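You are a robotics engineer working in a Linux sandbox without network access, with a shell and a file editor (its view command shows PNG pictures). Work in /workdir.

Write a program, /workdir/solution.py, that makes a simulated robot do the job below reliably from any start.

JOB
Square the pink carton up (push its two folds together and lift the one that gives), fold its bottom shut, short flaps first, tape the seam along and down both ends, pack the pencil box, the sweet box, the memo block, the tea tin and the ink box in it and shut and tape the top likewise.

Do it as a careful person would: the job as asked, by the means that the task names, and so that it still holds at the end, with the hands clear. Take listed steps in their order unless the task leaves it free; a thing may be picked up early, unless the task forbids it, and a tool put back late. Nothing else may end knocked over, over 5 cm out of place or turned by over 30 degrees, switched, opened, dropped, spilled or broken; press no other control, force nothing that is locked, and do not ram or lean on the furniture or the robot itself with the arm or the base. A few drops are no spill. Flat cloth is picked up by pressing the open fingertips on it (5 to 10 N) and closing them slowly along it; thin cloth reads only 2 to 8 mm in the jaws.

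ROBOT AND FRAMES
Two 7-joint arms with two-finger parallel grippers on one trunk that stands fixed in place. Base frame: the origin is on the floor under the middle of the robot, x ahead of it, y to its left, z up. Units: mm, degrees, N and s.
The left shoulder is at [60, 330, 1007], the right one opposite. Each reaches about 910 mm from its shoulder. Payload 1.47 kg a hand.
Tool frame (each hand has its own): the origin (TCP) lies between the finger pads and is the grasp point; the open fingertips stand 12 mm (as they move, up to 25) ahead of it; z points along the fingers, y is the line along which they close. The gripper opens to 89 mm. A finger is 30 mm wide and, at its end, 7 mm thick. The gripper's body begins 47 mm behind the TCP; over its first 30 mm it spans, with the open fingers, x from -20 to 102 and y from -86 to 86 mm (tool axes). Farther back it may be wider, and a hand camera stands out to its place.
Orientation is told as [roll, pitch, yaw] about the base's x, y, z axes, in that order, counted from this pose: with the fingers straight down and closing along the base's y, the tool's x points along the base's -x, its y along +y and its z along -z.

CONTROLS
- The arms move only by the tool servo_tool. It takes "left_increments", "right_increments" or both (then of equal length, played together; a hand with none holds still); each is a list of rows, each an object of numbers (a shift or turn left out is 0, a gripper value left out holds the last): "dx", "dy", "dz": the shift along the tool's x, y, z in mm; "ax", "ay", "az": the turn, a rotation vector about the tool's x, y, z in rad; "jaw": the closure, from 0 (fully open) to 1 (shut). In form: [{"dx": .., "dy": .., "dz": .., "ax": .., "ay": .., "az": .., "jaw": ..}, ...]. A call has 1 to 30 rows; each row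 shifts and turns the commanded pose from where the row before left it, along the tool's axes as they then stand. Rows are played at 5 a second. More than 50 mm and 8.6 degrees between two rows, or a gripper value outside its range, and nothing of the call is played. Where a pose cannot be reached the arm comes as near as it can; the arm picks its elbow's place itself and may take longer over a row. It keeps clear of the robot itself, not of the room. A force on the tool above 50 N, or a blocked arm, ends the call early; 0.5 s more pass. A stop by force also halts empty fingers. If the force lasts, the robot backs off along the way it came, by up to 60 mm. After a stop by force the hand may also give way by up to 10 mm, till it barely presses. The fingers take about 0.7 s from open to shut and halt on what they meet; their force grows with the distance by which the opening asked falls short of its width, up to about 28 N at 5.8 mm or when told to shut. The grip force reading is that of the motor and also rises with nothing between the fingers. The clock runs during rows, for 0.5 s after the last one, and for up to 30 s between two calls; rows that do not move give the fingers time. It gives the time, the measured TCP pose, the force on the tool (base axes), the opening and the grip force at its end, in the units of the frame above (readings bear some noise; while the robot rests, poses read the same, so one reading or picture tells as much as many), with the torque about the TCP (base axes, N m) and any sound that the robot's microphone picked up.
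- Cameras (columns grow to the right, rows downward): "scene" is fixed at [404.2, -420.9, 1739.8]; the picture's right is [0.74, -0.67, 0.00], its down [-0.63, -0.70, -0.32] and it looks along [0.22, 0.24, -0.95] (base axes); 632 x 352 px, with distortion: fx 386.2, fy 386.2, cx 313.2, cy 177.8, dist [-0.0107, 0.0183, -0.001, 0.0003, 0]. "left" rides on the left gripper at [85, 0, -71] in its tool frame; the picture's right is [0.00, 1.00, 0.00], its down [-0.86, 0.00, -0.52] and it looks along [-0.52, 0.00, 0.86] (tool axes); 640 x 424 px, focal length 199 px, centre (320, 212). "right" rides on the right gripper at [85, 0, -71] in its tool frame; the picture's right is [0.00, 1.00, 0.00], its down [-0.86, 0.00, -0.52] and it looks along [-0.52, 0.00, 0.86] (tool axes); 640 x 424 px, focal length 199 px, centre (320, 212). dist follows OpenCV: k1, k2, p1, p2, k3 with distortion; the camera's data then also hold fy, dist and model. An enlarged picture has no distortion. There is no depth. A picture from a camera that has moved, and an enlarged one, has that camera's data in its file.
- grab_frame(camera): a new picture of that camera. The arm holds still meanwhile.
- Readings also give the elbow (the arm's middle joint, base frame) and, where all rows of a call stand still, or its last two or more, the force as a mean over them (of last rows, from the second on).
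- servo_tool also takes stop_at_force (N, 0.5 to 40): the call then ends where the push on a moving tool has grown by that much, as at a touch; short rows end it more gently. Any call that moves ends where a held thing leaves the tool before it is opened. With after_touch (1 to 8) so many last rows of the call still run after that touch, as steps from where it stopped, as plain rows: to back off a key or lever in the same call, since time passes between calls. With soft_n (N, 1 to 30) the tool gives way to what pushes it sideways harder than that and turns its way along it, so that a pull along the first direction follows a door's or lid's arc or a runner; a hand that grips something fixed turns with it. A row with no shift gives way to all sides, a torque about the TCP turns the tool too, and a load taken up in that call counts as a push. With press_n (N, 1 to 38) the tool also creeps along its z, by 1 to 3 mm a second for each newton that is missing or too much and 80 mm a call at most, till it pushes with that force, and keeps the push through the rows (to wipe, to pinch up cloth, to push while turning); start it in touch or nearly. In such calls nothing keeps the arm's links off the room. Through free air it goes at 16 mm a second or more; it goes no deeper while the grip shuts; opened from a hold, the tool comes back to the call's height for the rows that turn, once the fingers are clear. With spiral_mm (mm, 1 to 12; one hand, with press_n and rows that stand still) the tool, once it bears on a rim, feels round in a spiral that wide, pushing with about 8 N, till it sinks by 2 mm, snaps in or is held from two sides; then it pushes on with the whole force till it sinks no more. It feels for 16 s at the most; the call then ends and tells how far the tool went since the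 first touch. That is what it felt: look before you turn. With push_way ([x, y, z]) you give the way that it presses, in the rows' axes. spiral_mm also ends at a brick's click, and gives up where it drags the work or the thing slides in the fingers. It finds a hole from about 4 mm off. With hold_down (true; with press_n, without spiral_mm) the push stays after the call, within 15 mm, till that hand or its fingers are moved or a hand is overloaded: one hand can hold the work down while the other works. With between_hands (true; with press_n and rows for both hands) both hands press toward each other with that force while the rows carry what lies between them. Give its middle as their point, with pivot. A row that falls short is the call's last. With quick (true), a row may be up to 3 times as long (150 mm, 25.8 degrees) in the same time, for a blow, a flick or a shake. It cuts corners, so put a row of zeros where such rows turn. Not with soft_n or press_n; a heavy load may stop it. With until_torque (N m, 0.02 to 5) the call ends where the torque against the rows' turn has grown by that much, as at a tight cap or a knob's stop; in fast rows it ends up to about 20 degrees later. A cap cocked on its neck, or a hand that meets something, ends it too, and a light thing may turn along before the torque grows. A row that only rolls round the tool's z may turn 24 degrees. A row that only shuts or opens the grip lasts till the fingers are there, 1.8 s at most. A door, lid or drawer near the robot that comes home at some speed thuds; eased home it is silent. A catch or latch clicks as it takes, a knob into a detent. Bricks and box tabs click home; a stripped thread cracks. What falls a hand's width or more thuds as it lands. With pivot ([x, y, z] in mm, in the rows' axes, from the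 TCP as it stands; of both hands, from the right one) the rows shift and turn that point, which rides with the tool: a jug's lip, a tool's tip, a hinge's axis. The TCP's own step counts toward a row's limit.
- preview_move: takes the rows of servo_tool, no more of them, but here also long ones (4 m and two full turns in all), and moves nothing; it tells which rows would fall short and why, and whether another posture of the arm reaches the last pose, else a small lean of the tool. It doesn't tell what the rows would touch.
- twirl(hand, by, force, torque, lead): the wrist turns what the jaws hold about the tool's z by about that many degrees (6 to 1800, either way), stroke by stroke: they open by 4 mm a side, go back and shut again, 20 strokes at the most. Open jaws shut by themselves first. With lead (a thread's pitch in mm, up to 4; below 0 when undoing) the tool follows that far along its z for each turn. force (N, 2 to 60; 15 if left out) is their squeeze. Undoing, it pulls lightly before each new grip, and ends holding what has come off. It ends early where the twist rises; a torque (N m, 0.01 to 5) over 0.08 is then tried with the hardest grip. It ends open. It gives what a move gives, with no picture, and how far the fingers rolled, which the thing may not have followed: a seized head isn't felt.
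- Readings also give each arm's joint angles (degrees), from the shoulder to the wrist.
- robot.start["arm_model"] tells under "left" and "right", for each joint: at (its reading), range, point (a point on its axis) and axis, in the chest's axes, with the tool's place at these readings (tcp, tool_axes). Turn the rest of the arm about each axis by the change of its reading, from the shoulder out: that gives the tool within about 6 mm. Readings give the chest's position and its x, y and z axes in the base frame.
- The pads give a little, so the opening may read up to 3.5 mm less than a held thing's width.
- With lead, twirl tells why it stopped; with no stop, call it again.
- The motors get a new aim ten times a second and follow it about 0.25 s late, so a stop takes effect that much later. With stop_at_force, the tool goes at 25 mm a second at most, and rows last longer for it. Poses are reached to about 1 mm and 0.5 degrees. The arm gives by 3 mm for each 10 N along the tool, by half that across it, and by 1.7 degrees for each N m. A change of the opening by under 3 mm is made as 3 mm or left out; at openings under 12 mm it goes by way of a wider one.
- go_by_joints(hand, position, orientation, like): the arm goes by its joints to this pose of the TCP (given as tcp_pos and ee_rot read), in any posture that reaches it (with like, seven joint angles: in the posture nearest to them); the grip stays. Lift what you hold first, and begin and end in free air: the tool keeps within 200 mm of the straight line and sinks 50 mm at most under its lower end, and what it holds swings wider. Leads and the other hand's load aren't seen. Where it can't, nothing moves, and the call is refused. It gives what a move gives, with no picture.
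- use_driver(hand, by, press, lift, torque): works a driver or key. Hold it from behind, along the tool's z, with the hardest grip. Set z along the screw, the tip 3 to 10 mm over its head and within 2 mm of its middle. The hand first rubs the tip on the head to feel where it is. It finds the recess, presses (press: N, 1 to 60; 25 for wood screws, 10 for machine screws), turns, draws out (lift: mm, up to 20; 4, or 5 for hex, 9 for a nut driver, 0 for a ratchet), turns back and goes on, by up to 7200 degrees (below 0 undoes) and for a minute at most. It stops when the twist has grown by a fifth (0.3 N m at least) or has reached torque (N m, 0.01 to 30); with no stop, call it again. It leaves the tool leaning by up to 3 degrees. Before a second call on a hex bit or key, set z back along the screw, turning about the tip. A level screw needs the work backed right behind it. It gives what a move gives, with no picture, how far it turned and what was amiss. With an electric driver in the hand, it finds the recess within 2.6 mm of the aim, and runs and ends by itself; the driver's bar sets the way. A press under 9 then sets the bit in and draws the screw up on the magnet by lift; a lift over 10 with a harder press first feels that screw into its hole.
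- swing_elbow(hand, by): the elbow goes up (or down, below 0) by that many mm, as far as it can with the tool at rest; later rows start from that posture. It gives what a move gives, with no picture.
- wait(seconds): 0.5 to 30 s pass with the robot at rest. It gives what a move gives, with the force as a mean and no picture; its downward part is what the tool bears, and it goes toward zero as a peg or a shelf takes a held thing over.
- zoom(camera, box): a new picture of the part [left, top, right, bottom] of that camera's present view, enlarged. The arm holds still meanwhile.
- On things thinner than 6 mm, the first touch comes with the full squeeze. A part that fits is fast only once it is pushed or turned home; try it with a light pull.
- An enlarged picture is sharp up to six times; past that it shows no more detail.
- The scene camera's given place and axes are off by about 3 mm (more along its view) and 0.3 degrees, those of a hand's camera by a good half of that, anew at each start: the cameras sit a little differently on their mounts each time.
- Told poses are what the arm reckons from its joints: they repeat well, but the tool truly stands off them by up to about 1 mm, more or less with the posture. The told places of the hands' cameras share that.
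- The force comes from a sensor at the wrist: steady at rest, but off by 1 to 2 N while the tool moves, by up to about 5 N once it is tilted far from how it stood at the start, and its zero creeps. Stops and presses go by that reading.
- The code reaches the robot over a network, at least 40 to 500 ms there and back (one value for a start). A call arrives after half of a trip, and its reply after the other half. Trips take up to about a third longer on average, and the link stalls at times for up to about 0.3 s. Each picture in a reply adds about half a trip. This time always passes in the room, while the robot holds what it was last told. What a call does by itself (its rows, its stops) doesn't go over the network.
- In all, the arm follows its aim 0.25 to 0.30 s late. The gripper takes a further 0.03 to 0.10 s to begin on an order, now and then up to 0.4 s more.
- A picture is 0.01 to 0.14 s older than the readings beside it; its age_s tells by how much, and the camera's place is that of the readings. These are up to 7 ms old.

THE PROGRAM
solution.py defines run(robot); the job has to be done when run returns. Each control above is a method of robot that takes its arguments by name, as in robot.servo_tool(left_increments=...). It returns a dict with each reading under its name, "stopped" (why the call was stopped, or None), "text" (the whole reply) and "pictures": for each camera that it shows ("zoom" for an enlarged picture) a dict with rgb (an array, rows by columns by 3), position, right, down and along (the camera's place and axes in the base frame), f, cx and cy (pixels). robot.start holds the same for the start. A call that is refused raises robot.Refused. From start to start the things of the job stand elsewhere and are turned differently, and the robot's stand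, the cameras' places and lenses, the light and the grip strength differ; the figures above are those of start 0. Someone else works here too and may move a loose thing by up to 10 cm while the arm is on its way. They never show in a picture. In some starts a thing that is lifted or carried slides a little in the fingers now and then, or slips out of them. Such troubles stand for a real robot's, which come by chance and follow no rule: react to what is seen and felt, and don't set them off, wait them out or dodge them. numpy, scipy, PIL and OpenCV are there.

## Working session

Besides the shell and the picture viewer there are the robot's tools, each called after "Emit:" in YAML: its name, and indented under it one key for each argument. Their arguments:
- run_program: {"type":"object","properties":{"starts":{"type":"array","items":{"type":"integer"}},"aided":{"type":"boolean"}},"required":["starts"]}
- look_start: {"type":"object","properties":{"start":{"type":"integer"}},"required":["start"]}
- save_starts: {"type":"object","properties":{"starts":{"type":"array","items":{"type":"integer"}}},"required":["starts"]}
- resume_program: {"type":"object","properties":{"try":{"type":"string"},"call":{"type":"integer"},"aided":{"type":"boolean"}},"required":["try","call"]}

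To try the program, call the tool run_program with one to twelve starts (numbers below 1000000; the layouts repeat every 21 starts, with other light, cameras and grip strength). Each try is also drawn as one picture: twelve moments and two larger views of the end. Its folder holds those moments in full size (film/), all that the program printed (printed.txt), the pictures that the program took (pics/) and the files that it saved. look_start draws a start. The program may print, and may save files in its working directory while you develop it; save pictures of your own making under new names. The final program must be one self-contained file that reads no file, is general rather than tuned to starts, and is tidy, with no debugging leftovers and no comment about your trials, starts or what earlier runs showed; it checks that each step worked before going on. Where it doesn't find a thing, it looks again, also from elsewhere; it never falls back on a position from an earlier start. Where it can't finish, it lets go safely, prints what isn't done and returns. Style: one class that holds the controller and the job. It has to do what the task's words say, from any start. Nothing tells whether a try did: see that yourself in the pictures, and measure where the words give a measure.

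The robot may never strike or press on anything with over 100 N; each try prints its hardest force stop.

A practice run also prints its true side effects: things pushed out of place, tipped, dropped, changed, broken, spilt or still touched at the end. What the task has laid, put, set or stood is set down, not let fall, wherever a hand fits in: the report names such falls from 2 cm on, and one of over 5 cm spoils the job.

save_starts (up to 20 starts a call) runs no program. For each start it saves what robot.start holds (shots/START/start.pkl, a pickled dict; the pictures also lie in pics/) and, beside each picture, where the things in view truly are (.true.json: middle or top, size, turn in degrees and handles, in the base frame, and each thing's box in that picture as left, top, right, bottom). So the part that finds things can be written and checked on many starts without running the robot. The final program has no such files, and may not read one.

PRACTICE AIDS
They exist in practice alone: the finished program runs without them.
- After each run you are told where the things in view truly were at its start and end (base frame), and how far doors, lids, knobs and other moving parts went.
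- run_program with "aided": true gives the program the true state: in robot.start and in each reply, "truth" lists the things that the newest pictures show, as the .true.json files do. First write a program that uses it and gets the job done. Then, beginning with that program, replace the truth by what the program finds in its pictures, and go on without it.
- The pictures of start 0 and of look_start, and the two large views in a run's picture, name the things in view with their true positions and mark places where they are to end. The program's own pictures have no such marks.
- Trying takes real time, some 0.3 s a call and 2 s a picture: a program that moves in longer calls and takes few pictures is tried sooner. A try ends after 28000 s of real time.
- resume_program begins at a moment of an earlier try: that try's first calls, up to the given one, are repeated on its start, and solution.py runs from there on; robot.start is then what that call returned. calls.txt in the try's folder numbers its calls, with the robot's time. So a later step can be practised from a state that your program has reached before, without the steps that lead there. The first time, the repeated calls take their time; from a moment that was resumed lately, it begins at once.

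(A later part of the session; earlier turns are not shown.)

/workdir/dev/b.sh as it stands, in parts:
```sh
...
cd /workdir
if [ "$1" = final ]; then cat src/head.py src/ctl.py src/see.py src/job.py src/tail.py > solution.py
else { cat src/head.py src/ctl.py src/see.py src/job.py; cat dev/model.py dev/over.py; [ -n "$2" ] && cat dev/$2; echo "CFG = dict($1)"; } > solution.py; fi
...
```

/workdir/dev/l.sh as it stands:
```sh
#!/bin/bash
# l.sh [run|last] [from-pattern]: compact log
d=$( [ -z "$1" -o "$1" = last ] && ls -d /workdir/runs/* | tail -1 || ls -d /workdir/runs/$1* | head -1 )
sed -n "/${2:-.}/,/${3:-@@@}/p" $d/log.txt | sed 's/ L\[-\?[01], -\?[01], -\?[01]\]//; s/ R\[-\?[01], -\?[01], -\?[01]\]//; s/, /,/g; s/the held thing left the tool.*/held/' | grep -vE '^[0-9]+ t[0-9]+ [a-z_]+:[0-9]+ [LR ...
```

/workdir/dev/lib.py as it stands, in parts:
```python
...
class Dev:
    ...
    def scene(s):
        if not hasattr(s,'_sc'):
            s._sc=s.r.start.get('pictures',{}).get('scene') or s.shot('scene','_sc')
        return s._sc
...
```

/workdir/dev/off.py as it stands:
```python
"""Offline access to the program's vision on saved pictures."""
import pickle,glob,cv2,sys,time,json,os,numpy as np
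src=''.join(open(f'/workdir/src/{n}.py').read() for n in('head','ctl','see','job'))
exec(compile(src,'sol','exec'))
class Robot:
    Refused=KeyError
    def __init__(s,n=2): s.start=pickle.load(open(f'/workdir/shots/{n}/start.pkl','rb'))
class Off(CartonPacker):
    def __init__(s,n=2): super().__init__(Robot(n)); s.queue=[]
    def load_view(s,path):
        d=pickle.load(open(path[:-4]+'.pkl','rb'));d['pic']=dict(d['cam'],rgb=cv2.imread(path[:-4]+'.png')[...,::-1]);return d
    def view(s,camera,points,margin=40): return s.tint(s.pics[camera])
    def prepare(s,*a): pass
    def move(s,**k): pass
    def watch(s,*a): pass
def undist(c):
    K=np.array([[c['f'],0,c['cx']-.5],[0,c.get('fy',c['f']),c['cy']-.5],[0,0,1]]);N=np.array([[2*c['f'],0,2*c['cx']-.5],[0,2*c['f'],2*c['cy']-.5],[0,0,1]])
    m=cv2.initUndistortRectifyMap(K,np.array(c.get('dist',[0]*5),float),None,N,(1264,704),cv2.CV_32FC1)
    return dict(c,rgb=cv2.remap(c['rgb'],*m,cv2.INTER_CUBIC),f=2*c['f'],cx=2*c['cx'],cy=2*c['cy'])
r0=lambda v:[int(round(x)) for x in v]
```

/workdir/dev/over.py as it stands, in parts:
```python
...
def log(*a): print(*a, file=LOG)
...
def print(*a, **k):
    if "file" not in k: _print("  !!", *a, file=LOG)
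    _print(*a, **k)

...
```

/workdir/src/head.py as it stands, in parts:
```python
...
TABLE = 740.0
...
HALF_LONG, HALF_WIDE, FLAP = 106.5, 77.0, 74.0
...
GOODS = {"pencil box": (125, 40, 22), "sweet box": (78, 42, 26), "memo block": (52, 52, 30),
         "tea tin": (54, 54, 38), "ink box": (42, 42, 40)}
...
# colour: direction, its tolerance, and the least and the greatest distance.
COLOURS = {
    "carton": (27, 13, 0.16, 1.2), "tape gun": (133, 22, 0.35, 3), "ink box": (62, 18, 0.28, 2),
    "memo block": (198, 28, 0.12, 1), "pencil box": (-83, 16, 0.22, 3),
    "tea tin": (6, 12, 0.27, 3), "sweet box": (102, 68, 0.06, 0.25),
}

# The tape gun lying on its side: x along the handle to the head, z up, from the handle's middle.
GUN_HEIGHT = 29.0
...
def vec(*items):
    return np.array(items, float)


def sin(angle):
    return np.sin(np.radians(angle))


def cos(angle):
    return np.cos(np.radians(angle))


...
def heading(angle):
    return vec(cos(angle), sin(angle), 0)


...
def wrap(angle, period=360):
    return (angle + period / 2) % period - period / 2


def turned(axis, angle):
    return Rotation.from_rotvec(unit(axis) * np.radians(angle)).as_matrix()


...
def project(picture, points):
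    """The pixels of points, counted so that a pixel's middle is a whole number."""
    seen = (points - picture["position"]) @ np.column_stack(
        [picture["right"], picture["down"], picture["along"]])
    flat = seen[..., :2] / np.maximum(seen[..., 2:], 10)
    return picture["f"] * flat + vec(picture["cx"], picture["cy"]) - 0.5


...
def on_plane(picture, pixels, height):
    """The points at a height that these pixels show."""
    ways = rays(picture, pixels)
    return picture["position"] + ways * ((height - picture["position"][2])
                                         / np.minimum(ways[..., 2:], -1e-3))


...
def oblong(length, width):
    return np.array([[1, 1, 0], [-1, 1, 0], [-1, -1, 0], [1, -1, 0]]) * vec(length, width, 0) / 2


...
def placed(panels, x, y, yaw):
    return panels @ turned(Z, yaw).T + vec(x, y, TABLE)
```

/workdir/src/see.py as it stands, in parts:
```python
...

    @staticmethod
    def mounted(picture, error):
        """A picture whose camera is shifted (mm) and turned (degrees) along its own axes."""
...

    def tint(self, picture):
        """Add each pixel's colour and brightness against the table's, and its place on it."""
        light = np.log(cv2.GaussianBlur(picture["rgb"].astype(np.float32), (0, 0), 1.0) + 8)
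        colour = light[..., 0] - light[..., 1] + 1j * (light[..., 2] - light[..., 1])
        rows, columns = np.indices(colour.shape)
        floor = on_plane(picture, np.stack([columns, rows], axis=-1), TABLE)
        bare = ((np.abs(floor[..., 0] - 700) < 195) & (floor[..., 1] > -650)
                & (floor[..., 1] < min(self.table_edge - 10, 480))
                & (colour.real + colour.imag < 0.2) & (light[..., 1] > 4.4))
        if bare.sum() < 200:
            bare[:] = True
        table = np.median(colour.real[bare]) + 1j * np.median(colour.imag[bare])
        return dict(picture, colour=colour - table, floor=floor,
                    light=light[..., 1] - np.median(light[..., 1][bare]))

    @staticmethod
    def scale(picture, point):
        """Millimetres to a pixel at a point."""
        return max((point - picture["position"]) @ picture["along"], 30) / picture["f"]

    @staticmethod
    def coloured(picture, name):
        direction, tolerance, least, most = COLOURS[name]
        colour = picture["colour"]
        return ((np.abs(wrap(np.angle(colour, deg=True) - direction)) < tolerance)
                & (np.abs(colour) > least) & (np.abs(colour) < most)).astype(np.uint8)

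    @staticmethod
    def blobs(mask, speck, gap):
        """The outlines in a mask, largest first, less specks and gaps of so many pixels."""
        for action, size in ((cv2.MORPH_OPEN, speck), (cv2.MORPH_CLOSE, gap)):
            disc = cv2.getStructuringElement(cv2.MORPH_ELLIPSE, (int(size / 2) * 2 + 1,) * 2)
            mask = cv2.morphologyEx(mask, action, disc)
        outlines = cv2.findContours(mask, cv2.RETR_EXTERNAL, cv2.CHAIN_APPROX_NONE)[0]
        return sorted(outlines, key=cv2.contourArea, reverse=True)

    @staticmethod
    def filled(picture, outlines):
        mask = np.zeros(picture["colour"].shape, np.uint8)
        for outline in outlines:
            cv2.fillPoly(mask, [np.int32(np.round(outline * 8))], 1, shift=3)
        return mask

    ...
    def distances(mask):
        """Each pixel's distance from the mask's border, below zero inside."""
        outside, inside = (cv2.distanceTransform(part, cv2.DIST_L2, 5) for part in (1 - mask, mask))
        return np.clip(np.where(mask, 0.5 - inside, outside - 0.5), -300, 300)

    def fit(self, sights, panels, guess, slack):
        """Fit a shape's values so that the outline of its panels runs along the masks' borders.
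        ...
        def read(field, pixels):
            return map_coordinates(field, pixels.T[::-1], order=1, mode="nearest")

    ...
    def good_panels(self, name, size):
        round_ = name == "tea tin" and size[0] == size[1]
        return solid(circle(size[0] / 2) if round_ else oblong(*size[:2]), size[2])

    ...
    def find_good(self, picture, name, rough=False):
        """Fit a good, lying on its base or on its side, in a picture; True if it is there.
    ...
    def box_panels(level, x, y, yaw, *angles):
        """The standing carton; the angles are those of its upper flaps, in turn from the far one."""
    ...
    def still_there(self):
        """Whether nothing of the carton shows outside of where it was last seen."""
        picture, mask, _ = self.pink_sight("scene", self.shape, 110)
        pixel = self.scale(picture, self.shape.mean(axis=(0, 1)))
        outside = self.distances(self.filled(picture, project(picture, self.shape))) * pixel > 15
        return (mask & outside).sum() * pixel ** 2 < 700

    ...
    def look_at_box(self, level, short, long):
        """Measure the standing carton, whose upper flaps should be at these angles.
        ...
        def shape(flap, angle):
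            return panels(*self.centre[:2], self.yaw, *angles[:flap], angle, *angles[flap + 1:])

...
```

```bash
cd /workdir && for s in 12 13 16; do echo "--- $s"; grep -h "in:" runs/045_start$s/log.txt | tail -1; W=200 dev/l.sh 045_start$s 'STAGE 11' | grep -E "OOR|!!|  at |push_aside.*STOP" | head -14; done
```

```text
--- 12
    in: pen[-10, 49, 18]0 swe[-75, -27, 20]89 mem[67, -40, 22]-1 tea[-4, -36, 22]89 ink[-5, 44, 49]-2
364 t772 push_aside:1641 L w0/4 STOP row 23 (left hand): 
412 t874 pack:1618 L w59/89 | left OOR: row 15 (row 15: the arm is stretched; short by 5.0 mm and 0.0 degrees)
453 t974 swing_to:1333 L w49/89 | left OOR: row 23 (row 23: the arm would meet the robot's body; short by 12.0 mm and 5.0 degrees)
  at fold_short_flaps:1348 swing_to:1333 move:341 play:379
  !! Attempt 1 to fold the top's short flaps failed: the left hand cannot reach its aim
459 t978 back_off:1690 L w61/89 | left OOR: row 3 (row 3: the arm would meet the robot's body; short by 7.0 mm and 0.0 degrees)
460 t979 back_off:1690 L w61/89 | left OOR: row 1 (row 1: the arm would meet the robot's body; short by 17.0 mm and 0.0 degrees)
461 t980 back_off:1690 L w61/89 | left OOR: row 1 (row 1: the arm would meet the robot's body; short by 20.0 mm and 0.0 degrees)
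510 t1088 prepare:419 R w89/44 | right OOR: row 7 (row 7: joint 1,6 at its end (1 is at the shoulder); short by 27.0 mm and 0.0 degrees)
  !! Attempt 1 to tape the top failed: the tape gun is caught
--- 13
    in: pen[5, 46, 18]2 swe[-60, -35, 20]-88 mem[83, -36, 22]-88 tea[-2, -35, 22]-1 ink[8, 38, 49]-88
363 t754 push_aside:1641 L w0/4 STOP row 23 (left hand): 
391 t818 push_aside:1641 L w0/89 STOP row 23 (left hand): 
413 t868 pack:1618 L w59/89 | left OOR: row 16 (row 16: the arm is stretched; short by 14.0 mm and 0.0 degrees)
  at tape:1573 run_tape:1533 check_grip:1446
  !! Attempt 1 to tape the top failed: the tape gun has slid
--- 16
    in: pen[-18, 46, 18]1 swe[-80, -34, 20]-89 mem[61, -40, 22]-89 tea[-11, -41, 22]68 ink[-11, 41, 49]-0
335 t829 push_aside:1641 L w0/4 STOP row 23 (left hand): 
383 t949 pack:1618 L w59/89 | left OOR: row 16 (row 16: the arm is stretched; short by 14.0 mm and 0.0 degrees)
422 t1053 swing_to:1333 L w49/89 | left OOR: row 22 (row 22: the arm would meet the robot's body; short by 13.0 mm and 5.0 degrees)
  at fold_short_flaps:1348 swing_to:1333 move:341 play:379
  !! Attempt 1 to fold the top's short flaps failed: the left hand cannot reach its aim
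428 t1058 back_off:1690 L w61/89 | left OOR: row 2 (row 2: the arm would meet the robot's body; short by 4.0 mm and 0.0 degrees)
429 t1059 back_off:1690 L w61/89 | left OOR: row 1 (row 1: the arm would meet the robot's body; short by 19.0 mm and 0.0 degrees)
430 t1060 back_off:1690 L w61/89 | left OOR: row 1 (row 1: the arm would meet the robot's body; short by 10.0 mm and 0.0 degrees)
556 t1344 run_tape:1556 R L[0,2,15] R[-6,2,-5] w62/22 | right OOR: row 4 (row 4: the arm would meet the robot's body; short by 7.0 mm and 2.0 degrees)
  at tape:1573 run_tape:1556 move:341 play:379
  !! Attempt 1 to tape the top failed: the right hand cannot reach its aim
```

```bash
cd /workdir && W=150 dev/l.sh 045_start20 | grep -E "!!|look_at|swe|STAGE" | sed -n 1,40p | cut -c1-150; cat dev/t3.py | head -30; ls runs/045_start20/*.png | sed 's/.*\///' | tr '\n' ' ' | cut -c1-100
```

```text
== STAGE 0 check the cameras after call 0 centre [608,-48] yaw -90
== STAGE 1 move the goods aside after call 23 centre [608,-48] yaw -90
  > v007_survey_goods_s edge 452.0 pen[843,99]55 e[-1,1]-1 swe[695,217]15 e[1,2]1 mem[564,178]64 e[2,3]-2 tea[624,83]39 e[-1,3]-0 ink[845,204]164 e[0,
  > v010_sight_good_l swe[706,237]105 e[12,22]1 
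  !! Attempt 1 to move the goods aside failed: the sweet box lies otherwise than thought
  > v013_survey_goods_s edge 452.0 pen[843,99]55 e[-1,1]-1 swe[694,217]14 e[0,2]-0 mem[626,407]0 e[-1,1]0 tea[715,322]0 e[0,1]-0 ink[845,204]164 e[0,1
  > v014_sight_good_l swe[694,217]14 e[0,2]-0 MISSED
  !! Attempt 2 to move the goods aside failed: the sweet box is not seen
  > v017_survey_goods_s edge 452.0 pen[843,99]55 e[-1,1]-1 swe[694,217]14 e[0,2]-0 mem[626,407]0 e[-1,1]0 tea[715,322]0 e[0,1]-0 ink[845,204]164 e[0,1
  > v018_sight_good_l swe[708,237]103 e[14,22]-1 
  !! Attempt 3 to move the goods aside failed: the sweet box lies otherwise than thought
  > v021_survey_goods_s edge 452.0 pen[843,99]55 e[-1,1]-1 swe[694,217]14 e[0,2]-0 mem[626,407]0 e[-1,1]0 tea[715,322]0 e[0,1]-0 ink[845,204]164 e[0,1
  > v022_sight_good_l swe[695,216]11 e[1,1]-3 
  > v024_survey_goods_s edge 452.0 pen[736,146]60 e[-1,2]-1 swe[548,407]0 e[-1,1]0 mem[626,407]0 e[-1,1]0 tea[715,322]0 e[0,1]-0 ink[560,322]0 e[-1,1]
== STAGE 2 open the carton after call 134 centre [638,-164] yaw -67
  > v030_look_at_tube_r [629,-54] -88 tube 4 e[0,1]0.1 1.9 q0.95
  > v034_look_at_tube_r [629,-53] -88 tube 30 e[0,1]0.3 2.7 q0.79
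== STAGE 3 square the carton up after call 163 centre [629,-53] yaw -88
  > v038_look_at_tube_r [629,-51] -88 tube 90 e[0,2]0.2 -1.2 q0.74
== STAGE 4 stand it bottom up after call 181 centre [629,-51] yaw -88
  > v042_look_at_box_r [604,-46] -92 [2,-4,74,10] e[-5,3]-0.9 B[l0 r-0 f0 b0] T[l0 r-0 f0 b0]  q0.63
== STAGE 5 fold the bottom's short flaps after call 198 centre [604,-46] yaw -92
  > v046_look_at_box_r [607,-48] -90 [90,-2,90,3] e[-2,-1]0.1 B[l94 r89 f0 b0] T[l0 r-0 f0 b0]  q0.74
== STAGE 6 fold the bottom's long flaps after call 208 centre [607,-48] yaw -90
  > v050_look_at_box_r [613,-46] -18 [26,66,90,-6] e[4,1]-2.7 B[l94 r89 f1 b0] T[l0 r-0 f0 b0]  q0.62
  at fold_long_flaps:1374 look_at_box:1860 look_at_box:857
  !! Attempt 1 to fold the bottom's long flaps failed: the carton is not seen as it should be
  > v061_look_at_box_r [612,-45] -19 [26,66,90,59] e[0,3]-1.7 B[l94 r89 f52 b51] T[l0 r-0 f1 b0]  q0.62
  > v068_look_at_box_r [611,-45] -19 [90,66,90,58] e[-1,3]-1.3 B[l94 r89 f53 b53] T[l0 r-0 f1 b0]  q0.63
== STAGE 7 tape the bottom after call 264 centre [611,-45] yaw -19
  > v078_look_at_box_r [615,-45] -17 [90,89,90,90] e[0,2]-0.4 B[l94 r91 f90 b90] T[l0 r-0 f1 b0]  q0.66
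== STAGE 8 tip it on one end after call 354 centre [615,-45] yaw -17
  > v085_look_at_end_r [608,-49] 1 front[610,-126,848] yaw90 tilt90 in[654,-49,84 q0.79
== STAGE 9 stand it upright after call 370 centre [608,-49] yaw 1
  at stand_upright:1287 look_at_box:1860 look_at_box:857
  !! Attempt 1 to stand it upright failed: the carton is not seen as it should be
  !! Attempt 2 to stand it upright failed: the carton is not seen as it should be
  !! Attempt 3 to stand it upright failed: the carton is not seen as it should be
  !! Attempt 4 to stand it upright failed: the carton is not seen as it should be
  !! Attempt 5 to stand it upright failed: the carton is not seen as it should be
exec(open('/workdir/dev/off.py').read())
d='/workdir/runs/041_start2'
for k,level,short,long in ((22,126,90,0),(22,126,0,0),(25,126,90,0),(25,126,0,0),(28,126,90,53),(31,126,90,53),(31,126,90,90),(40,126,90,90),(49,52.5,0,-48),(52,52.5,0,-48),(52,52.5,0,0),(66,52.5,90,-48),(69,52.5,90,-48),(72,52.5,90,53),(83,52.5,90,90),(96,52.5,90,90)):
    o=Off();fs=[glob.glob(f'{d}/v{k+i:03d}_*.png')[0] for i in range(3)];D=[o.load_view(f) for f in fs]
    o.pics={{'s':'scene','l':'left','r':'right'}[f[-5]]:x['pic'] for f,x in zip(fs,D)};x=D[0];T=D[2]['truth']
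    o.centre,o.yaw,o.table_edge=x['centre'],x['yaw'],x['edge'];t0=time.time()
    a=o.look_at_box(level,short,long);end='bottom' if level>100 else 'top'
    print(k,short,long,r0(a),[round(T[f'pink carton {w} {end} flap']['now']) for w in('left','right','front','back')],f'{time.time()-t0:.1f}s',o.still_there())
11fail_l.png 11fail_r.png 11fail_z.png 130end_l.png 130end_r.png 130end_z.png 15fail_l.png 15fail_r.
```

```bash
cd /workdir && cat > dev/mk.py <<'E'
# mk.py COLOURNAME RUN/vNNN ... : picture with the colour mask's outline
exec(open('/workdir/dev/off.py').read())
ims=[]
name=next(n for n in COLOURS if n.startswith(sys.argv[1]))
for path in sys.argv[2:]:
    f=glob.glob(f'/workdir/runs/{path}*.png')[0]
    d=Off(); v=d.load_view(f); d.table_edge=v['edge']; p=d.tint(v['pic'])
    im=p['rgb'][...,::-1].copy(); m=d.coloured(p,name)
    cv2.drawContours(im,d.blobs(m,3,5),-1,(0,255,0),1)
    H=int(os.environ.get('H',330)); ims.append(cv2.resize(im,(int(im.shape[1]*H/im.shape[0]),H),interpolation=cv2.INTER_AREA))
cv2.imwrite('/workdir/m.png',np.hstack(ims))
E
python3 dev/mk.py carton 045_start20/v040 045_start20/v041 045_start20/v042; cp m.png m1.png;  python3 dev/mk.py sweet 045_start20/v010 045_start20/v014; python3 -c "
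import cv2,numpy as np
a,b=cv2.imread('m1.png'),cv2.imread('m.png');W=max(a.shape[1],b.shape[1])
cv2.imwrite('m.png',np.vstack([cv2.copyMakeBorder(i,0,0,0,W-i.shape[1],0) for i in(a,b)]))"
```

```text
(no output)
```

View /workdir/m.png

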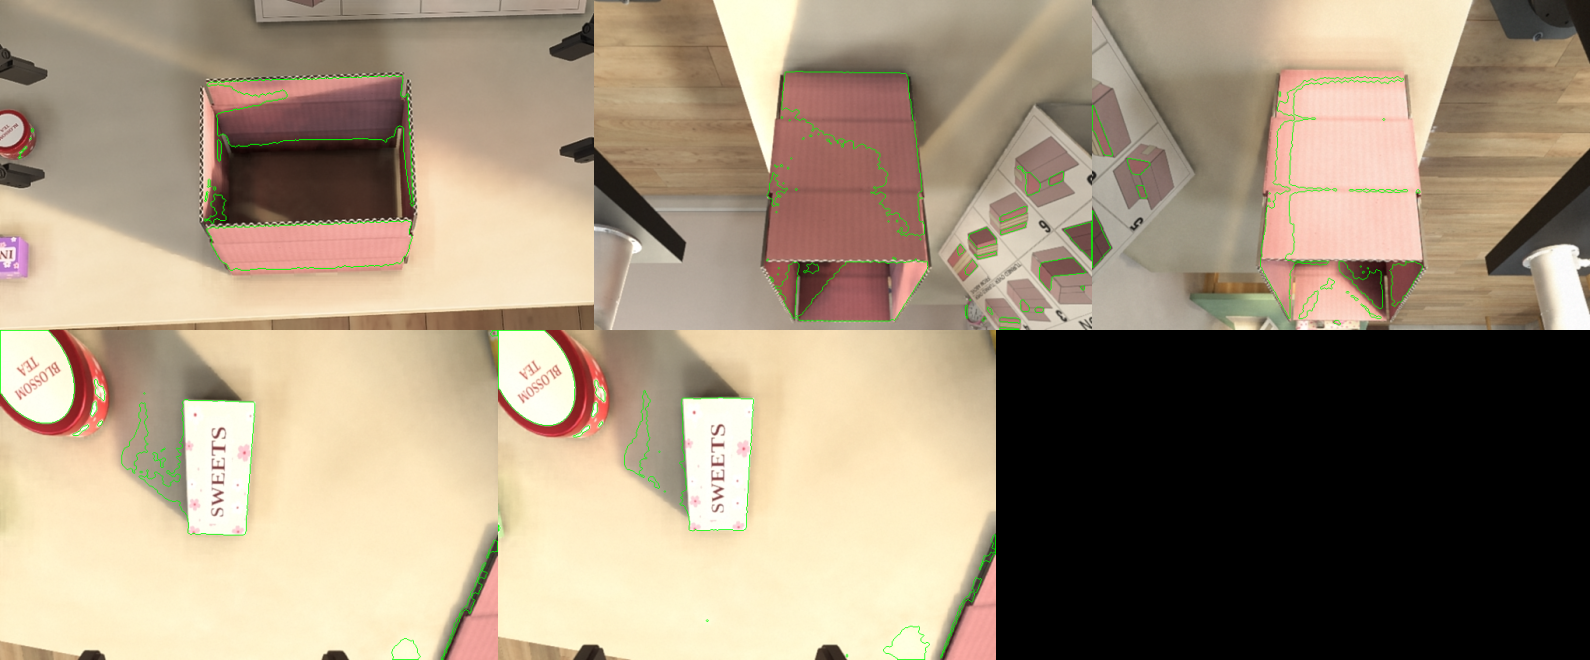

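```bash
cd /workdir && nproc; free -g | head -2; cat > dev/cs.py <<'E'
# colour samples of carton walls and of everything outside the carton, for all saved look_at_box pictures
exec(open('/workdir/dev/off.py').read())
from multiprocessing import Pool
def true_box(v):
    T=v['truth']; t=T['pink carton']; front=vec(*t['centre'][:2],TABLE); yaw=v['yaw']+wrap(t['yaw']-v['yaw'],180); n=heading(yaw+90)
    return front+HALF_WIDE*n*np.sign(n@(v['centre']-front)),yaw
def one(f):
    d=Off(); v=d.load_view(f); d.table_edge=v['edge']; a=v['args']
    if 'pink carton' not in v['truth'] or 'level' not in a or a.get('short')==90 and a.get('long')==90: return None
    c,yaw=true_box(v); p=d.tint(v['pic'])
    P=d.box_panels(a['level'],c[0],c[1],yaw,a['short'],a['long'],a['short'],a['long'])
    whole=d.distances(d.filled(p,project(p,P)))*d.scale(p,c+100*Z)
    top=P[...,2].max()
    rng=np.random.default_rng(0); out=[]
    for m in (whole<-8,(whole>14)&(whole<70)):
        idx=np.argwhere(m)
        if not len(idx): return None
        idx=idx[rng.integers(len(idx),size=1500)]; i=tuple(idx.T)
        out.append(np.c_[p['colour'][i].real,p['colour'][i].imag,p['light'][i],p['rgb'][i]])
    return f,out
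fs=sorted(glob.glob('/workdir/runs/04[1-9]_*/v*look_at_box*.png'))
with Pool(8) as pool: R=[r for r in pool.map(one,fs) if r]
pickle.dump(R,open('/workdir/dev/cs.pkl','wb'))
ims=[]
for sel in (lambda f:'start20' not in f,lambda f:'start20' in f):
    im=np.zeros((420,480,3),np.float32)
    for k,ch in((0,2),(1,1)):
        S=np.vstack([o[k] for f,o in R if sel(f)]); S=S[S[:,4]>35]
        h=np.histogram2d(-S[:,1],S[:,0],bins=(420,480),range=((-.6,.8),(-.4,1.2)))[0]
        im[...,ch]=np.log1p(h)/np.log1p(h.max())*300
    im=np.clip(im,0,255).astype(np.uint8)
    for x in np.arange(-.4,1.2,.2): cv2.line(im,(int((x+.4)*300),0),(int((x+.4)*300),419),(90,40,40) if abs(x)>.01 else (255,90,90))
    for y in np.arange(-.6,.8,.2): cv2.line(im,(0,int((y+.6)*300)),(479,int((y+.6)*300)),(90,40,40) if abs(y)>.01 else (255,90,90))
    for a in (14,40): cv2.line(im,(int(120+48*cos(a)),int(180-48*sin(a))),(int(120+360*cos(a)),int(180-360*sin(a))),(255,255,255))
    ims.append(im)
cv2.imwrite('/workdir/m.png',np.hstack(ims)); print(len(R))
E
time python3 dev/cs.py
```

```text
2
               total        used        free      shared  buff/cache   available
Mem:               3           0           3           0           0           3
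552
real	0m14.457s
user	0m20.164s
sys	0m5.156s
```

View /workdir/m.png

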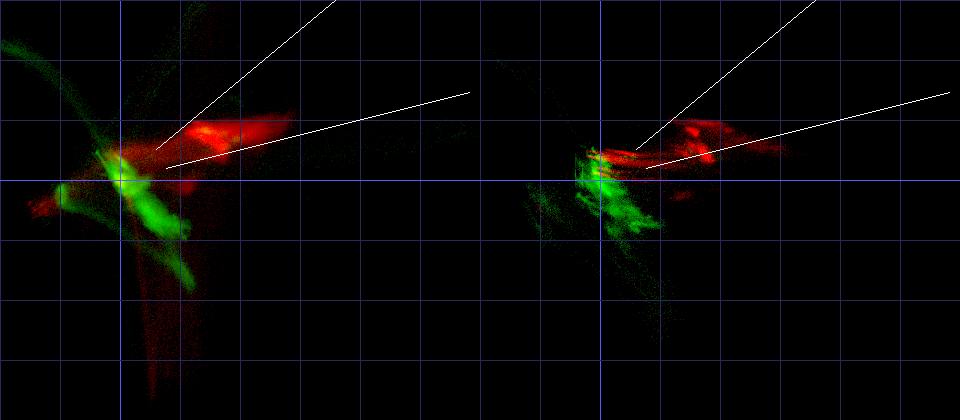

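Emit:
save_starts:
  starts: [20,21,22,23,24,25,26,27,28,29,30,31,32,33,34,35,36,37,38,39]

```text
shots/20: start.pkl, pics/000_scene.true.json, pics/000_right.true.json, pics/000_left.true.json
shots/21: start.pkl, pics/000_scene.true.json, pics/000_right.true.json, pics/000_left.true.json
shots/22: start.pkl, pics/000_scene.true.json, pics/000_right.true.json, pics/000_left.true.json
shots/23: start.pkl, pics/000_scene.true.json, pics/000_right.true.json, pics/000_left.true.json
shots/24: start.pkl, pics/000_scene.true.json, pics/000_right.true.json, pics/000_left.true.json
shots/25: start.pkl, pics/000_scene.true.json, pics/000_right.true.json, pics/000_left.true.json
shots/26: start.pkl, pics/000_scene.true.json, pics/000_right.true.json, pics/000_left.true.json
shots/27: start.pkl, pics/000_scene.true.json, pics/000_right.true.json, pics/000_left.true.json
shots/28: start.pkl, pics/000_scene.true.json, pics/000_right.true.json, pics/000_left.true.json
shots/29: start.pkl, pics/000_scene.true.json, pics/000_right.true.json, pics/000_left.true.json
shots/30: start.pkl, pics/000_scene.true.json, pics/000_right.true.json, pics/000_left.true.json
shots/31: start.pkl, pics/000_scene.true.json, pics/000_right.true.json, pics/000_left.true.json
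shots/32: start.pkl, pics/000_scene.true.json, pics/000_right.true.json, pics/000_left.true.json
shots/33: start.pkl, pics/000_scene.true.json, pics/000_right.true.json, pics/000_left.true.json
shots/34: start.pkl, pics/000_scene.true.json, pics/000_right.true.json, pics/000_left.true.json
shots/35: start.pkl, pics/000_scene.true.json, pics/000_right.true.json, pics/000_left.true.json
shots/36: start.pkl, pics/000_scene.true.json, pics/000_right.true.json, pics/000_left.true.json
shots/37: start.pkl, pics/000_scene.true.json, pics/000_right.true.json, pics/000_left.true.json
shots/38: start.pkl, pics/000_scene.true.json, pics/000_right.true.json, pics/000_left.true.json
shots/39: start.pkl, pics/000_scene.true.json, pics/000_right.true.json, pics/000_left.true.json
```

Emit:
save_starts:
  starts: [40,41,42,43,44,45,46,47,48,49,50,51,52,53,54,55,56,57,58,59]

```text
shots/40: start.pkl, pics/000_scene.true.json, pics/000_right.true.json, pics/000_left.true.json
shots/41: start.pkl, pics/000_scene.true.json, pics/000_right.true.json, pics/000_left.true.json
shots/42: start.pkl, pics/000_scene.true.json, pics/000_right.true.json, pics/000_left.true.json
shots/43: start.pkl, pics/000_scene.true.json, pics/000_right.true.json, pics/000_left.true.json
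shots/44: start.pkl, pics/000_scene.true.json, pics/000_right.true.json, pics/000_left.true.json
shots/45: start.pkl, pics/000_scene.true.json, pics/000_right.true.json, pics/000_left.true.json
shots/46: start.pkl, pics/000_scene.true.json, pics/000_right.true.json, pics/000_left.true.json
shots/47: start.pkl, pics/000_scene.true.json, pics/000_right.true.json, pics/000_left.true.json
shots/48: start.pkl, pics/000_scene.true.json, pics/000_right.true.json, pics/000_left.true.json
shots/49: start.pkl, pics/000_scene.true.json, pics/000_right.true.json, pics/000_left.true.json
shots/50: start.pkl, pics/000_scene.true.json, pics/000_right.true.json, pics/000_left.true.json
shots/51: start.pkl, pics/000_scene.true.json, pics/000_right.true.json, pics/000_left.true.json
shots/52: start.pkl, pics/000_scene.true.json, pics/000_right.true.json, pics/000_left.true.json
shots/53: start.pkl, pics/000_scene.true.json, pics/000_right.true.json, pics/000_left.true.json
shots/54: start.pkl, pics/000_scene.true.json, pics/000_right.true.json, pics/000_left.true.json
shots/55: start.pkl, pics/000_scene.true.json, pics/000_right.true.json, pics/000_left.true.json
shots/56: start.pkl, pics/000_scene.true.json, pics/000_right.true.json, pics/000_left.true.json
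shots/57: start.pkl, pics/000_scene.true.json, pics/000_right.true.json, pics/000_left.true.json
shots/58: start.pkl, pics/000_scene.true.json, pics/000_right.true.json, pics/000_left.true.json
shots/59: start.pkl, pics/000_scene.true.json, pics/000_right.true.json, pics/000_left.true.json
```

```bash
cd /workdir && ls shots/21 shots/21/pics; python3 - <<'E'
import cv2,glob,numpy as np
ims=[]
for n in range(20,60):
    f=glob.glob(f'shots/{n}/pics/*scene.png')[0]; im=cv2.resize(cv2.imread(f)[20:300,100:560],(230,140),interpolation=cv2.INTER_AREA)
    cv2.putText(im,str(n),(3,14),0,.5,(255,0,0),2); ims.append(im)
cv2.imwrite('m.png',np.vstack([np.hstack(ims[i:i+8]) for i in range(0,40,8)]))
E
```

```text
shots/21:
pics
start.pkl

shots/21/pics:
000_left.json
000_left.png
000_left.true.json
000_right.json
000_right.png
000_right.true.json
000_scene.json
000_scene.png
000_scene.true.json
```

View /workdir/m.png

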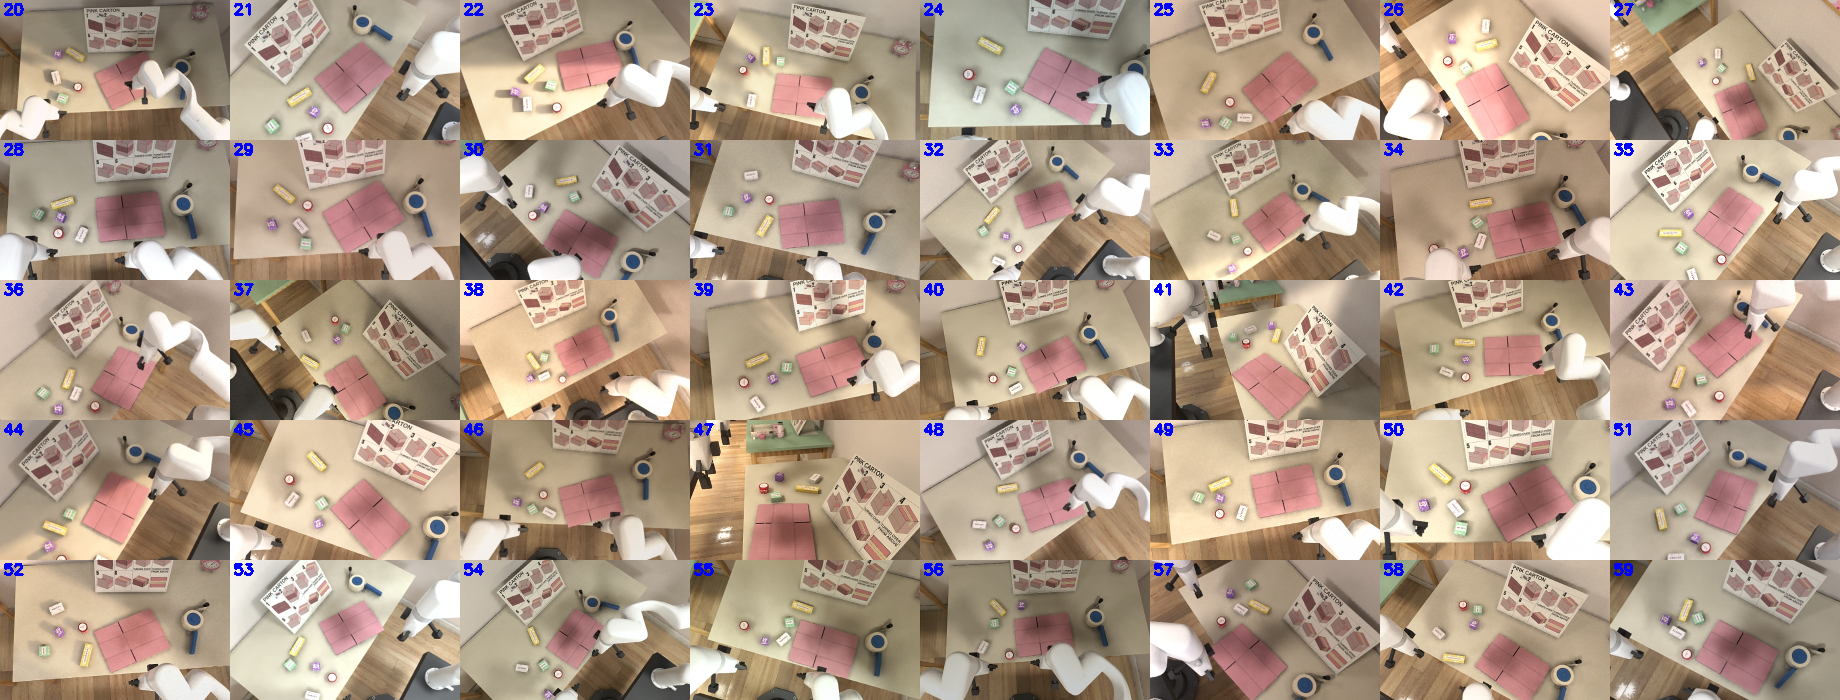

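```bash
cd /workdir && python3 - <<'E'
p='src/see.py'; s=open(p).read()
old=s[s.index("    def tint(self, picture):"):s.index("    @staticmethod\n    def scale(")]
new='''    def tint(self, picture):
        """Add each pixel's colour and brightness against the table's, and its place on it."""
        smooth = cv2.GaussianBlur(picture["rgb"].astype(np.float32), (0, 0), 1.0)
        light, glare = np.log(smooth + 8), smooth[..., 0] > 248
        colour = light[..., 0] - light[..., 1] + 1j * (light[..., 2] - light[..., 1])
        rows, columns = np.indices(colour.shape)
        floor = on_plane(picture, np.stack([columns, rows], axis=-1), TABLE)
        bare = ((np.abs(floor[..., 0] - 700) < 195) & (floor[..., 1] > -650)
                & (floor[..., 1] < min(self.table_edge - 10, 480))
                & (colour.real + colour.imag < 0.2) & (light[..., 1] > 4.4))
        bare = next(part for part in (bare & ~glare, bare, bare | True) if part.sum() > 1000)
        table = np.median(colour.real[bare]) + 1j * np.median(colour.imag[bare])
        return dict(picture, colour=colour - table, floor=floor, glare=glare,
                    light=light[..., 1] - np.median(light[..., 1][bare]))

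'''
s=s.replace(old,new); open(p,'w').write(s)
E
cat > dev/pics.py <<'E'
# all pictures with goods' truth: yields (tag, kind, picture, truth, edge, wanted names)
exec(open('/workdir/dev/off.py').read())
EDGE=[345,395,485,445,350,445,345,310,340,395,455,345,445,500,440,245,395,445,485,350,450]
def sources(): return sorted(glob.glob('/workdir/runs/04[1-9]_*/v*[sl].png')+glob.glob('/workdir/runs/0[5-9]*/v*[sl].png'))+[f'{n}:{c}' for n in range(60) for c in('scene','left')]
def load(f):
    if ':' in f:
        n,c=f.split(':'); d=Off(int(n)); p=d.robot.start['pictures'][c]
        p=undist(p) if c=='scene' else dict(p,rgb=cv2.resize(p['rgb'],None,fx=2,fy=2,interpolation=cv2.INTER_CUBIC),f=2*p['f'],cx=2*p['cx'],cy=2*p['cy'])
        p={k:np.array(x) if isinstance(x,list) else x for k,x in p.items()}
        T=json.load(open(f'/workdir/shots/{n}/pics/000_{c}.true.json')); T={t['name']:dict(t,centre=np.array(t.get('centre',t.get('middle',[0,0,0])))) for t in (T if isinstance(T,list) else T['things'])}
        d.table_edge=EDGE[int(n)%21]+20; return d,'shot_'+c[0],p,T,list(GOODS)
    kind=next((k for k in('sight_good','survey_goods','look_down') if k in f),None)
    if not kind: return None
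    d=Off(); v=d.load_view(f); d.table_edge=v['edge']
    if v.get('shape') is not None and v['shape'][...,2].max()>TABLE+80: d.shape,d.angle=v['shape'],90
    return d,kind[:6],v['pic'],v['truth'],[v['args']['name']] if kind=='sight_good' else [n for n in GOODS if n not in v['packed']]
def visible(p,t):
    c=vec(*t['centre'][:2],TABLE); px=project(p,c+oblong(100,100)+20*Z)
    return t['centre'][2]<770 and not((px<0).any() or (px>vec(*p['rgb'].shape[1::-1])).any())
E
cat > dev/sw.py <<'E'
exec(open('/workdir/dev/pics.py').read())
from multiprocessing import Pool
def one(f):
    r=load(f)
    if not r: return None
    d,kind,p,T,names=r; t=T.get('sweet box')
    if 'sweet box' not in names or not t or not visible(p,t) or kind=='shot_l': return None
    p=d.tint(p); c=vec(*t['centre'][:2],TABLE)
    top=d.distances(d.filled(p,[project(p,c+oblong(78,42)@turned(Z,t['yaw']).T+26*Z)]))*d.scale(p,c)
    other=np.min([d.distances(d.filled(p,project(p,placed(d.good_panels(n,GOODS[n]),*T[n]['centre'][:2],T[n]['yaw'])))) for n in GOODS if n in T],axis=0)*d.scale(p,c)
    F=p['floor']; tab=(other>9)&(top<120)&(F[...,0]>510)&(F[...,1]<d.table_edge-35)&(p['light']>-1)&(p['colour'].real+p['colour'].imag<.15)
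    rng=np.random.default_rng(0); out=[]
    for m in (top<-6,tab):
        idx=np.argwhere(m)
        if not len(idx): return None
        i=tuple(idx[rng.integers(len(idx),size=1500)].T); out.append(np.c_[p['colour'][i].real,p['colour'][i].imag,p['light'][i],p['rgb'][i]])
    return f,out
with Pool(2) as pool: R=[r for r in pool.map(one,sources()) if r]
pickle.dump(R,open('/workdir/dev/sw.pkl','wb')); ims=[]
for fx,fy in((lambda S:S[:,2]*.4,lambda S:(S[:,1]-S[:,0])/2),(lambda S:S[:,0],lambda S:S[:,1]),(lambda S:S[:,2]*.4,lambda S:S[:,1])):
    im=np.zeros((400,500,3),np.float32)
    for k,ch in((0,2),(1,1)):
        S=np.vstack([o[k] for f,o in R]); h=np.histogram2d(-fy(S),fx(S),bins=(400,500),range=((-.25,.15),(-.25,.25)))[0]; im[...,ch]=np.log1p(h)/np.log1p(h.max())*330
    im=np.clip(im,0,255).astype(np.uint8)
    for x in range(50,500,100): cv2.line(im,(x,0),(x,399),(255,90,90) if x==250 else (110,40,40))
    for y in range(50,400,100): cv2.line(im,(0,y),(499,y),(255,90,90) if y==250 else (110,40,40))
    ims.append(im)
cv2.imwrite('/workdir/m.png',np.hstack(ims)); print(len(R))
E
head -c 400 shots/21/pics/000_scene.true.json; time python3 dev/sw.py
```

```text
{"time_s": 0.0, "things": [{"name": "pencil box", "centre": [791.0, -51.0, 751.0], "size": [125.0, 40.0, 22.0], "yaw": -111.0, "tilt": 0, "foot_top_z": [740.0, 762.0], "box": [213, 194, 264, 235]}, {"name": "pink carton inside", "top": [604.0, -235.0, 818.0], "size": [198.0, 138.0], "yaw": -104.0}, {"name": "sweet box", "centre": [639.0, 101.0, 753.0], "size": [78.0, 42.0, 26.0], "yaw": 53.0, "til223
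real	0m20.963s
user	0m20.162s
sys	0m2.990s
```

View /workdir/m.png

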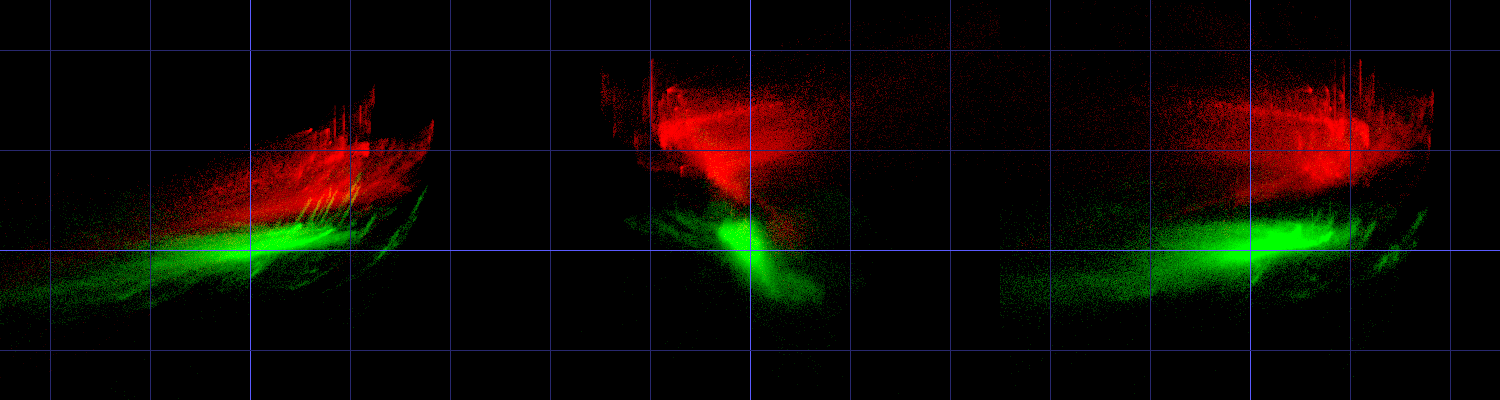

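```bash
cd /workdir && python3 - <<'E'
p='src/see.py'; s=open(p).read()
old=s[s.index("    def coloured(picture, name):"):s.index("    @staticmethod\n    def blobs(")]
new='''    def coloured(picture, name):
        colour = picture["colour"]
        red, blue = colour.real, colour.imag
        if name == "carton":
            # Sun and shade trade red for blue, so their sum tells pink best.
            mask = (red + blue > np.where(picture["glare"], 0.11, 0.21)) & (blue > 0) & (blue < 0.3)
        elif name == "sweet box":
            mask = (blue > 0.058 - 0.1 * np.minimum(picture["light"], 0)) & (np.abs(colour) < 0.25)
        else:
            direction, tolerance, least, most = COLOURS[name]
            mask = ((np.abs(wrap(np.angle(colour, deg=True) - direction)) < tolerance)
                    & (np.abs(colour) > least) & (np.abs(colour) < most))
        return mask.astype(np.uint8)

'''
s=s.replace(old,new); open(p,'w').write(s)
p='src/head.py'; s=open(p).read()
old=s[s.index("COLOURS = {"):s.index("# The tape gun lying on its side")]
new='''COLOURS = {"tape gun": (133, 22, 0.35, 3), "ink box": (62, 18, 0.28, 2), "tea tin": (6, 12, 0.27, 3),
           "memo block": (198, 28, 0.12, 1), "pencil box": (-83, 16, 0.22, 3)}

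'''
s=s.replace(old,new); open(p,'w').write(s)
E
sed -i "s/name=next(n for n in COLOURS if/name=next(n for n in [*COLOURS,'carton','sweet box'] if/" dev/mk.py
cat > dev/vg.py <<'E'
# vg.py [names] : find goods in all saved pictures, report misses
exec(open('/workdir/dev/pics.py').read())
from multiprocessing import Pool
only=[n for n in GOODS if len(sys.argv)<2 or n[:3] in sys.argv[1:]]
def one(f):
    r=load(f); out=[]
    if not r or r[1]=='shot_l': return out
    d,kind,pic,T,names=r; p=None
    for name in names:
        t=T.get(name)
        if name not in only or not t or not (visible(pic,t) or kind=='sight_' and t['centre'][2]<770): continue
        p=p or d.tint(pic); ok=d.find_good(p,name); c=vec(*t['centre'][:2],TABLE)
        e=np.linalg.norm(d.goods[name][0]-c) if ok else 0
        side=ok and d.size[name]!=GOODS[name] and t['tilt']<10
        ye=abs(wrap(d.goods[name][1]-t['yaw'],90))*(name!='tea tin') if ok else 0
        lim=4 if kind=='sight_' else 20 if kind=='shot_s' else 12
        out.append((kind,name[:3],f.replace('/workdir/runs/','').split('_'+kind)[0],ok,ok and(e>lim or side or ye>lim),e,ye,side))
    return out
with Pool(2) as pool: R=[x for r in pool.map(one,sources(),8) for x in r]
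for k in sorted({r[:2] for r in R}):
    S=[r for r in R if r[:2]==k]; print(*k,len(S),'miss',sum(not r[3] for r in S),'bad',sum(r[4] for r in S),f'{np.mean([r[5] for r in S if r[3] and not r[4]]):.1f}',end='; ')
print();print(*[f"{r[2]}:{r[1]}:"+('miss' if not r[3] else f'{r[5]:.0f}/{r[6]:.0f}'+'side'*r[7]) for r in R if r[4] or not r[3] and r[0]!='survey'])
E
cat > dev/vc.py <<'E'
# vc.py [every] [pattern]: refit the standing carton in saved pictures
exec(open('/workdir/dev/off.py').read())
from multiprocessing import Pool
def one(f):
    k=int(os.path.basename(f)[1:4]); fs=[(glob.glob(f'{os.path.dirname(f)}/v{k+i:03d}_look_at_box*.png') or [None])[0] for i in range(3)]
    if None in fs: return None
    o=Off(); D=[o.load_view(g) for g in fs]; x=D[0]; T=D[2]['truth']; a=x['args']
    if 'pink carton' not in T: return None
    o.pics={{'s':'scene','l':'left','r':'right'}[g[-5]]:y['pic'] for g,y in zip(fs,D)}
    o.centre,o.yaw,o.table_edge=x['centre'],x['yaw'],x['edge']; Q=[]; fit=o.fit
    def spy(*b): r=fit(*b); Q.append(r[1]); return r
    o.fit=spy; tag=f[14:].split('_look')[0]
    try: ang=o.look_at_box(a['level'],a['short'],a['long'])
    except RuntimeError: return tag,max(Q),99,99,99,False
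    t=T['pink carton']; front=vec(*t['centre'][:2],TABLE); yaw=o.yaw+wrap(t['yaw']-o.yaw,180); n=heading(yaw+90); c=front+HALF_WIDE*n*np.sign(n@(o.centre-front))
    end='bottom' if a['level']>100 else 'top'; tr=[T.get(f'pink carton {w} {end} flap',{}).get('now',np.nan) for w in('left','right','front','back')]
    fe=np.nan_to_num(np.r_[np.sort(ang[::2])-np.minimum(np.sort(tr[:2]),90),np.sort(ang[1::2])-np.sort(tr[2:])])
    return tag,Q[-1],np.linalg.norm(o.centre-c),o.yaw-yaw,np.abs(fe).max(),o.still_there()
fs=[f for f in sorted(glob.glob(f'/workdir/runs/{sys.argv[2] if len(sys.argv)>2 else "04[1-9]"}*/v*look_at_box_s.png'))][::int(sys.argv[1]) if len(sys.argv)>1 else 1]
with Pool(2) as pool: R=[r for r in pool.map(one,fs) if r]
A=np.array([r[1:] for r in R],float); print(len(R),'q',np.percentile(A[:,0],[0,5,50]).round(2),'pos',np.percentile(A[:,1],[50,95,100]).round(1),'yaw',np.percentile(abs(A[:,2]),[50,95,100]).round(1),'flap',np.percentile(A[:,3],[50,95,100]).round(),'moved',(A[:,4]==0).sum())
print(*[f'{r[0]}:q{r[1]:.2f},{r[2]:.0f}mm,{r[3]:.0f},f{r[4]:.0f}'+',moved'*(not r[5]) for r in R if r[1]<.66 or r[2]>6 or abs(r[3])>4 or r[4]>20 or not r[5]][:30])
E
time python3 dev/vg.py; python3 dev/vc.py 2 045_start20
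```

```text
look_d ink 13 miss 0 bad 0 1.1; look_d mem 10 miss 0 bad 0 1.0; look_d pen 5 miss 0 bad 0 1.9; look_d swe 8 miss 4 bad 0 1.5; look_d tea 13 miss 0 bad 0 1.1; shot_s ink 60 miss 0 bad 0 5.3; shot_s mem 60 miss 0 bad 1 5.5; shot_s pen 60 miss 2 bad 1 6.0; shot_s swe 60 miss 0 bad 1 5.7; shot_s tea 60 miss 13 bad 0 5.0; sight_ ink 35 miss 0 bad 0 1.2; sight_ mem 48 miss 0 bad 1 1.3; sight_ pen 52 miss 0 bad 2 1.1; sight_ swe 53 miss 0 bad 0 1.7; sight_ tea 67 miss 0 bad 0 1.1; survey ink 138 miss 0 bad 0 2.3; survey mem 115 miss 2 bad 0 2.7; survey pen 102 miss 0 bad 2 2.2; survey swe 104 miss 0 bad 2 2.2; survey tea 146 miss 3 bad 0 2.7; 
042_start10/v009:pen:37/1 042_start9/v007:pen:5/11side 042_start9/v012:pen:5/11side 042_start9/v013:swe:miss 042_start9/v017:swe:miss 043_start0/v092:swe:643/38 043_start12/v013:swe:miss 043_start12/v093:swe:miss 044_start7/v008:pen:4/1 044_start7/v018:mem:4/0 045_start16/v012:swe:4/0side 2:scene:tea:miss 9:scene:mem:9/1side 9:scene:tea:miss 10:scene:swe:470/10side 10:scene:tea:miss 15:scene:tea:miss 18:scene:tea:miss 20:scene:tea:miss 21:scene:pen:10/8side 22:scene:tea:miss 26:scene:pen:miss 27:scene:tea:miss 33:scene:pen:miss 33:scene:tea:miss 37:scene:tea:miss 38:scene:tea:miss 41:scene:tea:miss 55:scene:tea:miss
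6 q [0.77 0.78 0.85] pos [1.  3.3 4. ] yaw [0.6 2.4 2.8] flap [ 2. 13. 17.] moved 0

real	1m17.455s
user	2m8.616s
sys	0m5.244s
```

```bash
cd /workdir && time python3 dev/vc.py 3
```

```text
68 q [0.72 0.77 0.91] pos [1.7 3.3 6.1] yaw [0.5 2.3 5. ] flap [2. 6. 8.] moved 6
043_start0/v082:q0.90,0mm,1,f2,moved 043_start0/v100:q0.89,0mm,1,f0,moved 043_start0/v120:q0.90,0mm,1,f0,moved 045_start0/v096:q0.88,2mm,-1,f3,moved 045_start0/v112:q0.90,1mm,-0,f2,moved 045_start0/v126:q0.89,1mm,-0,f2,moved 045_start16/v037:q0.76,6mm,-4,f5 045_start16/v062:q0.79,4mm,-5,f2
real	0m13.702s
user	0m21.627s
sys	0m1.390s
```

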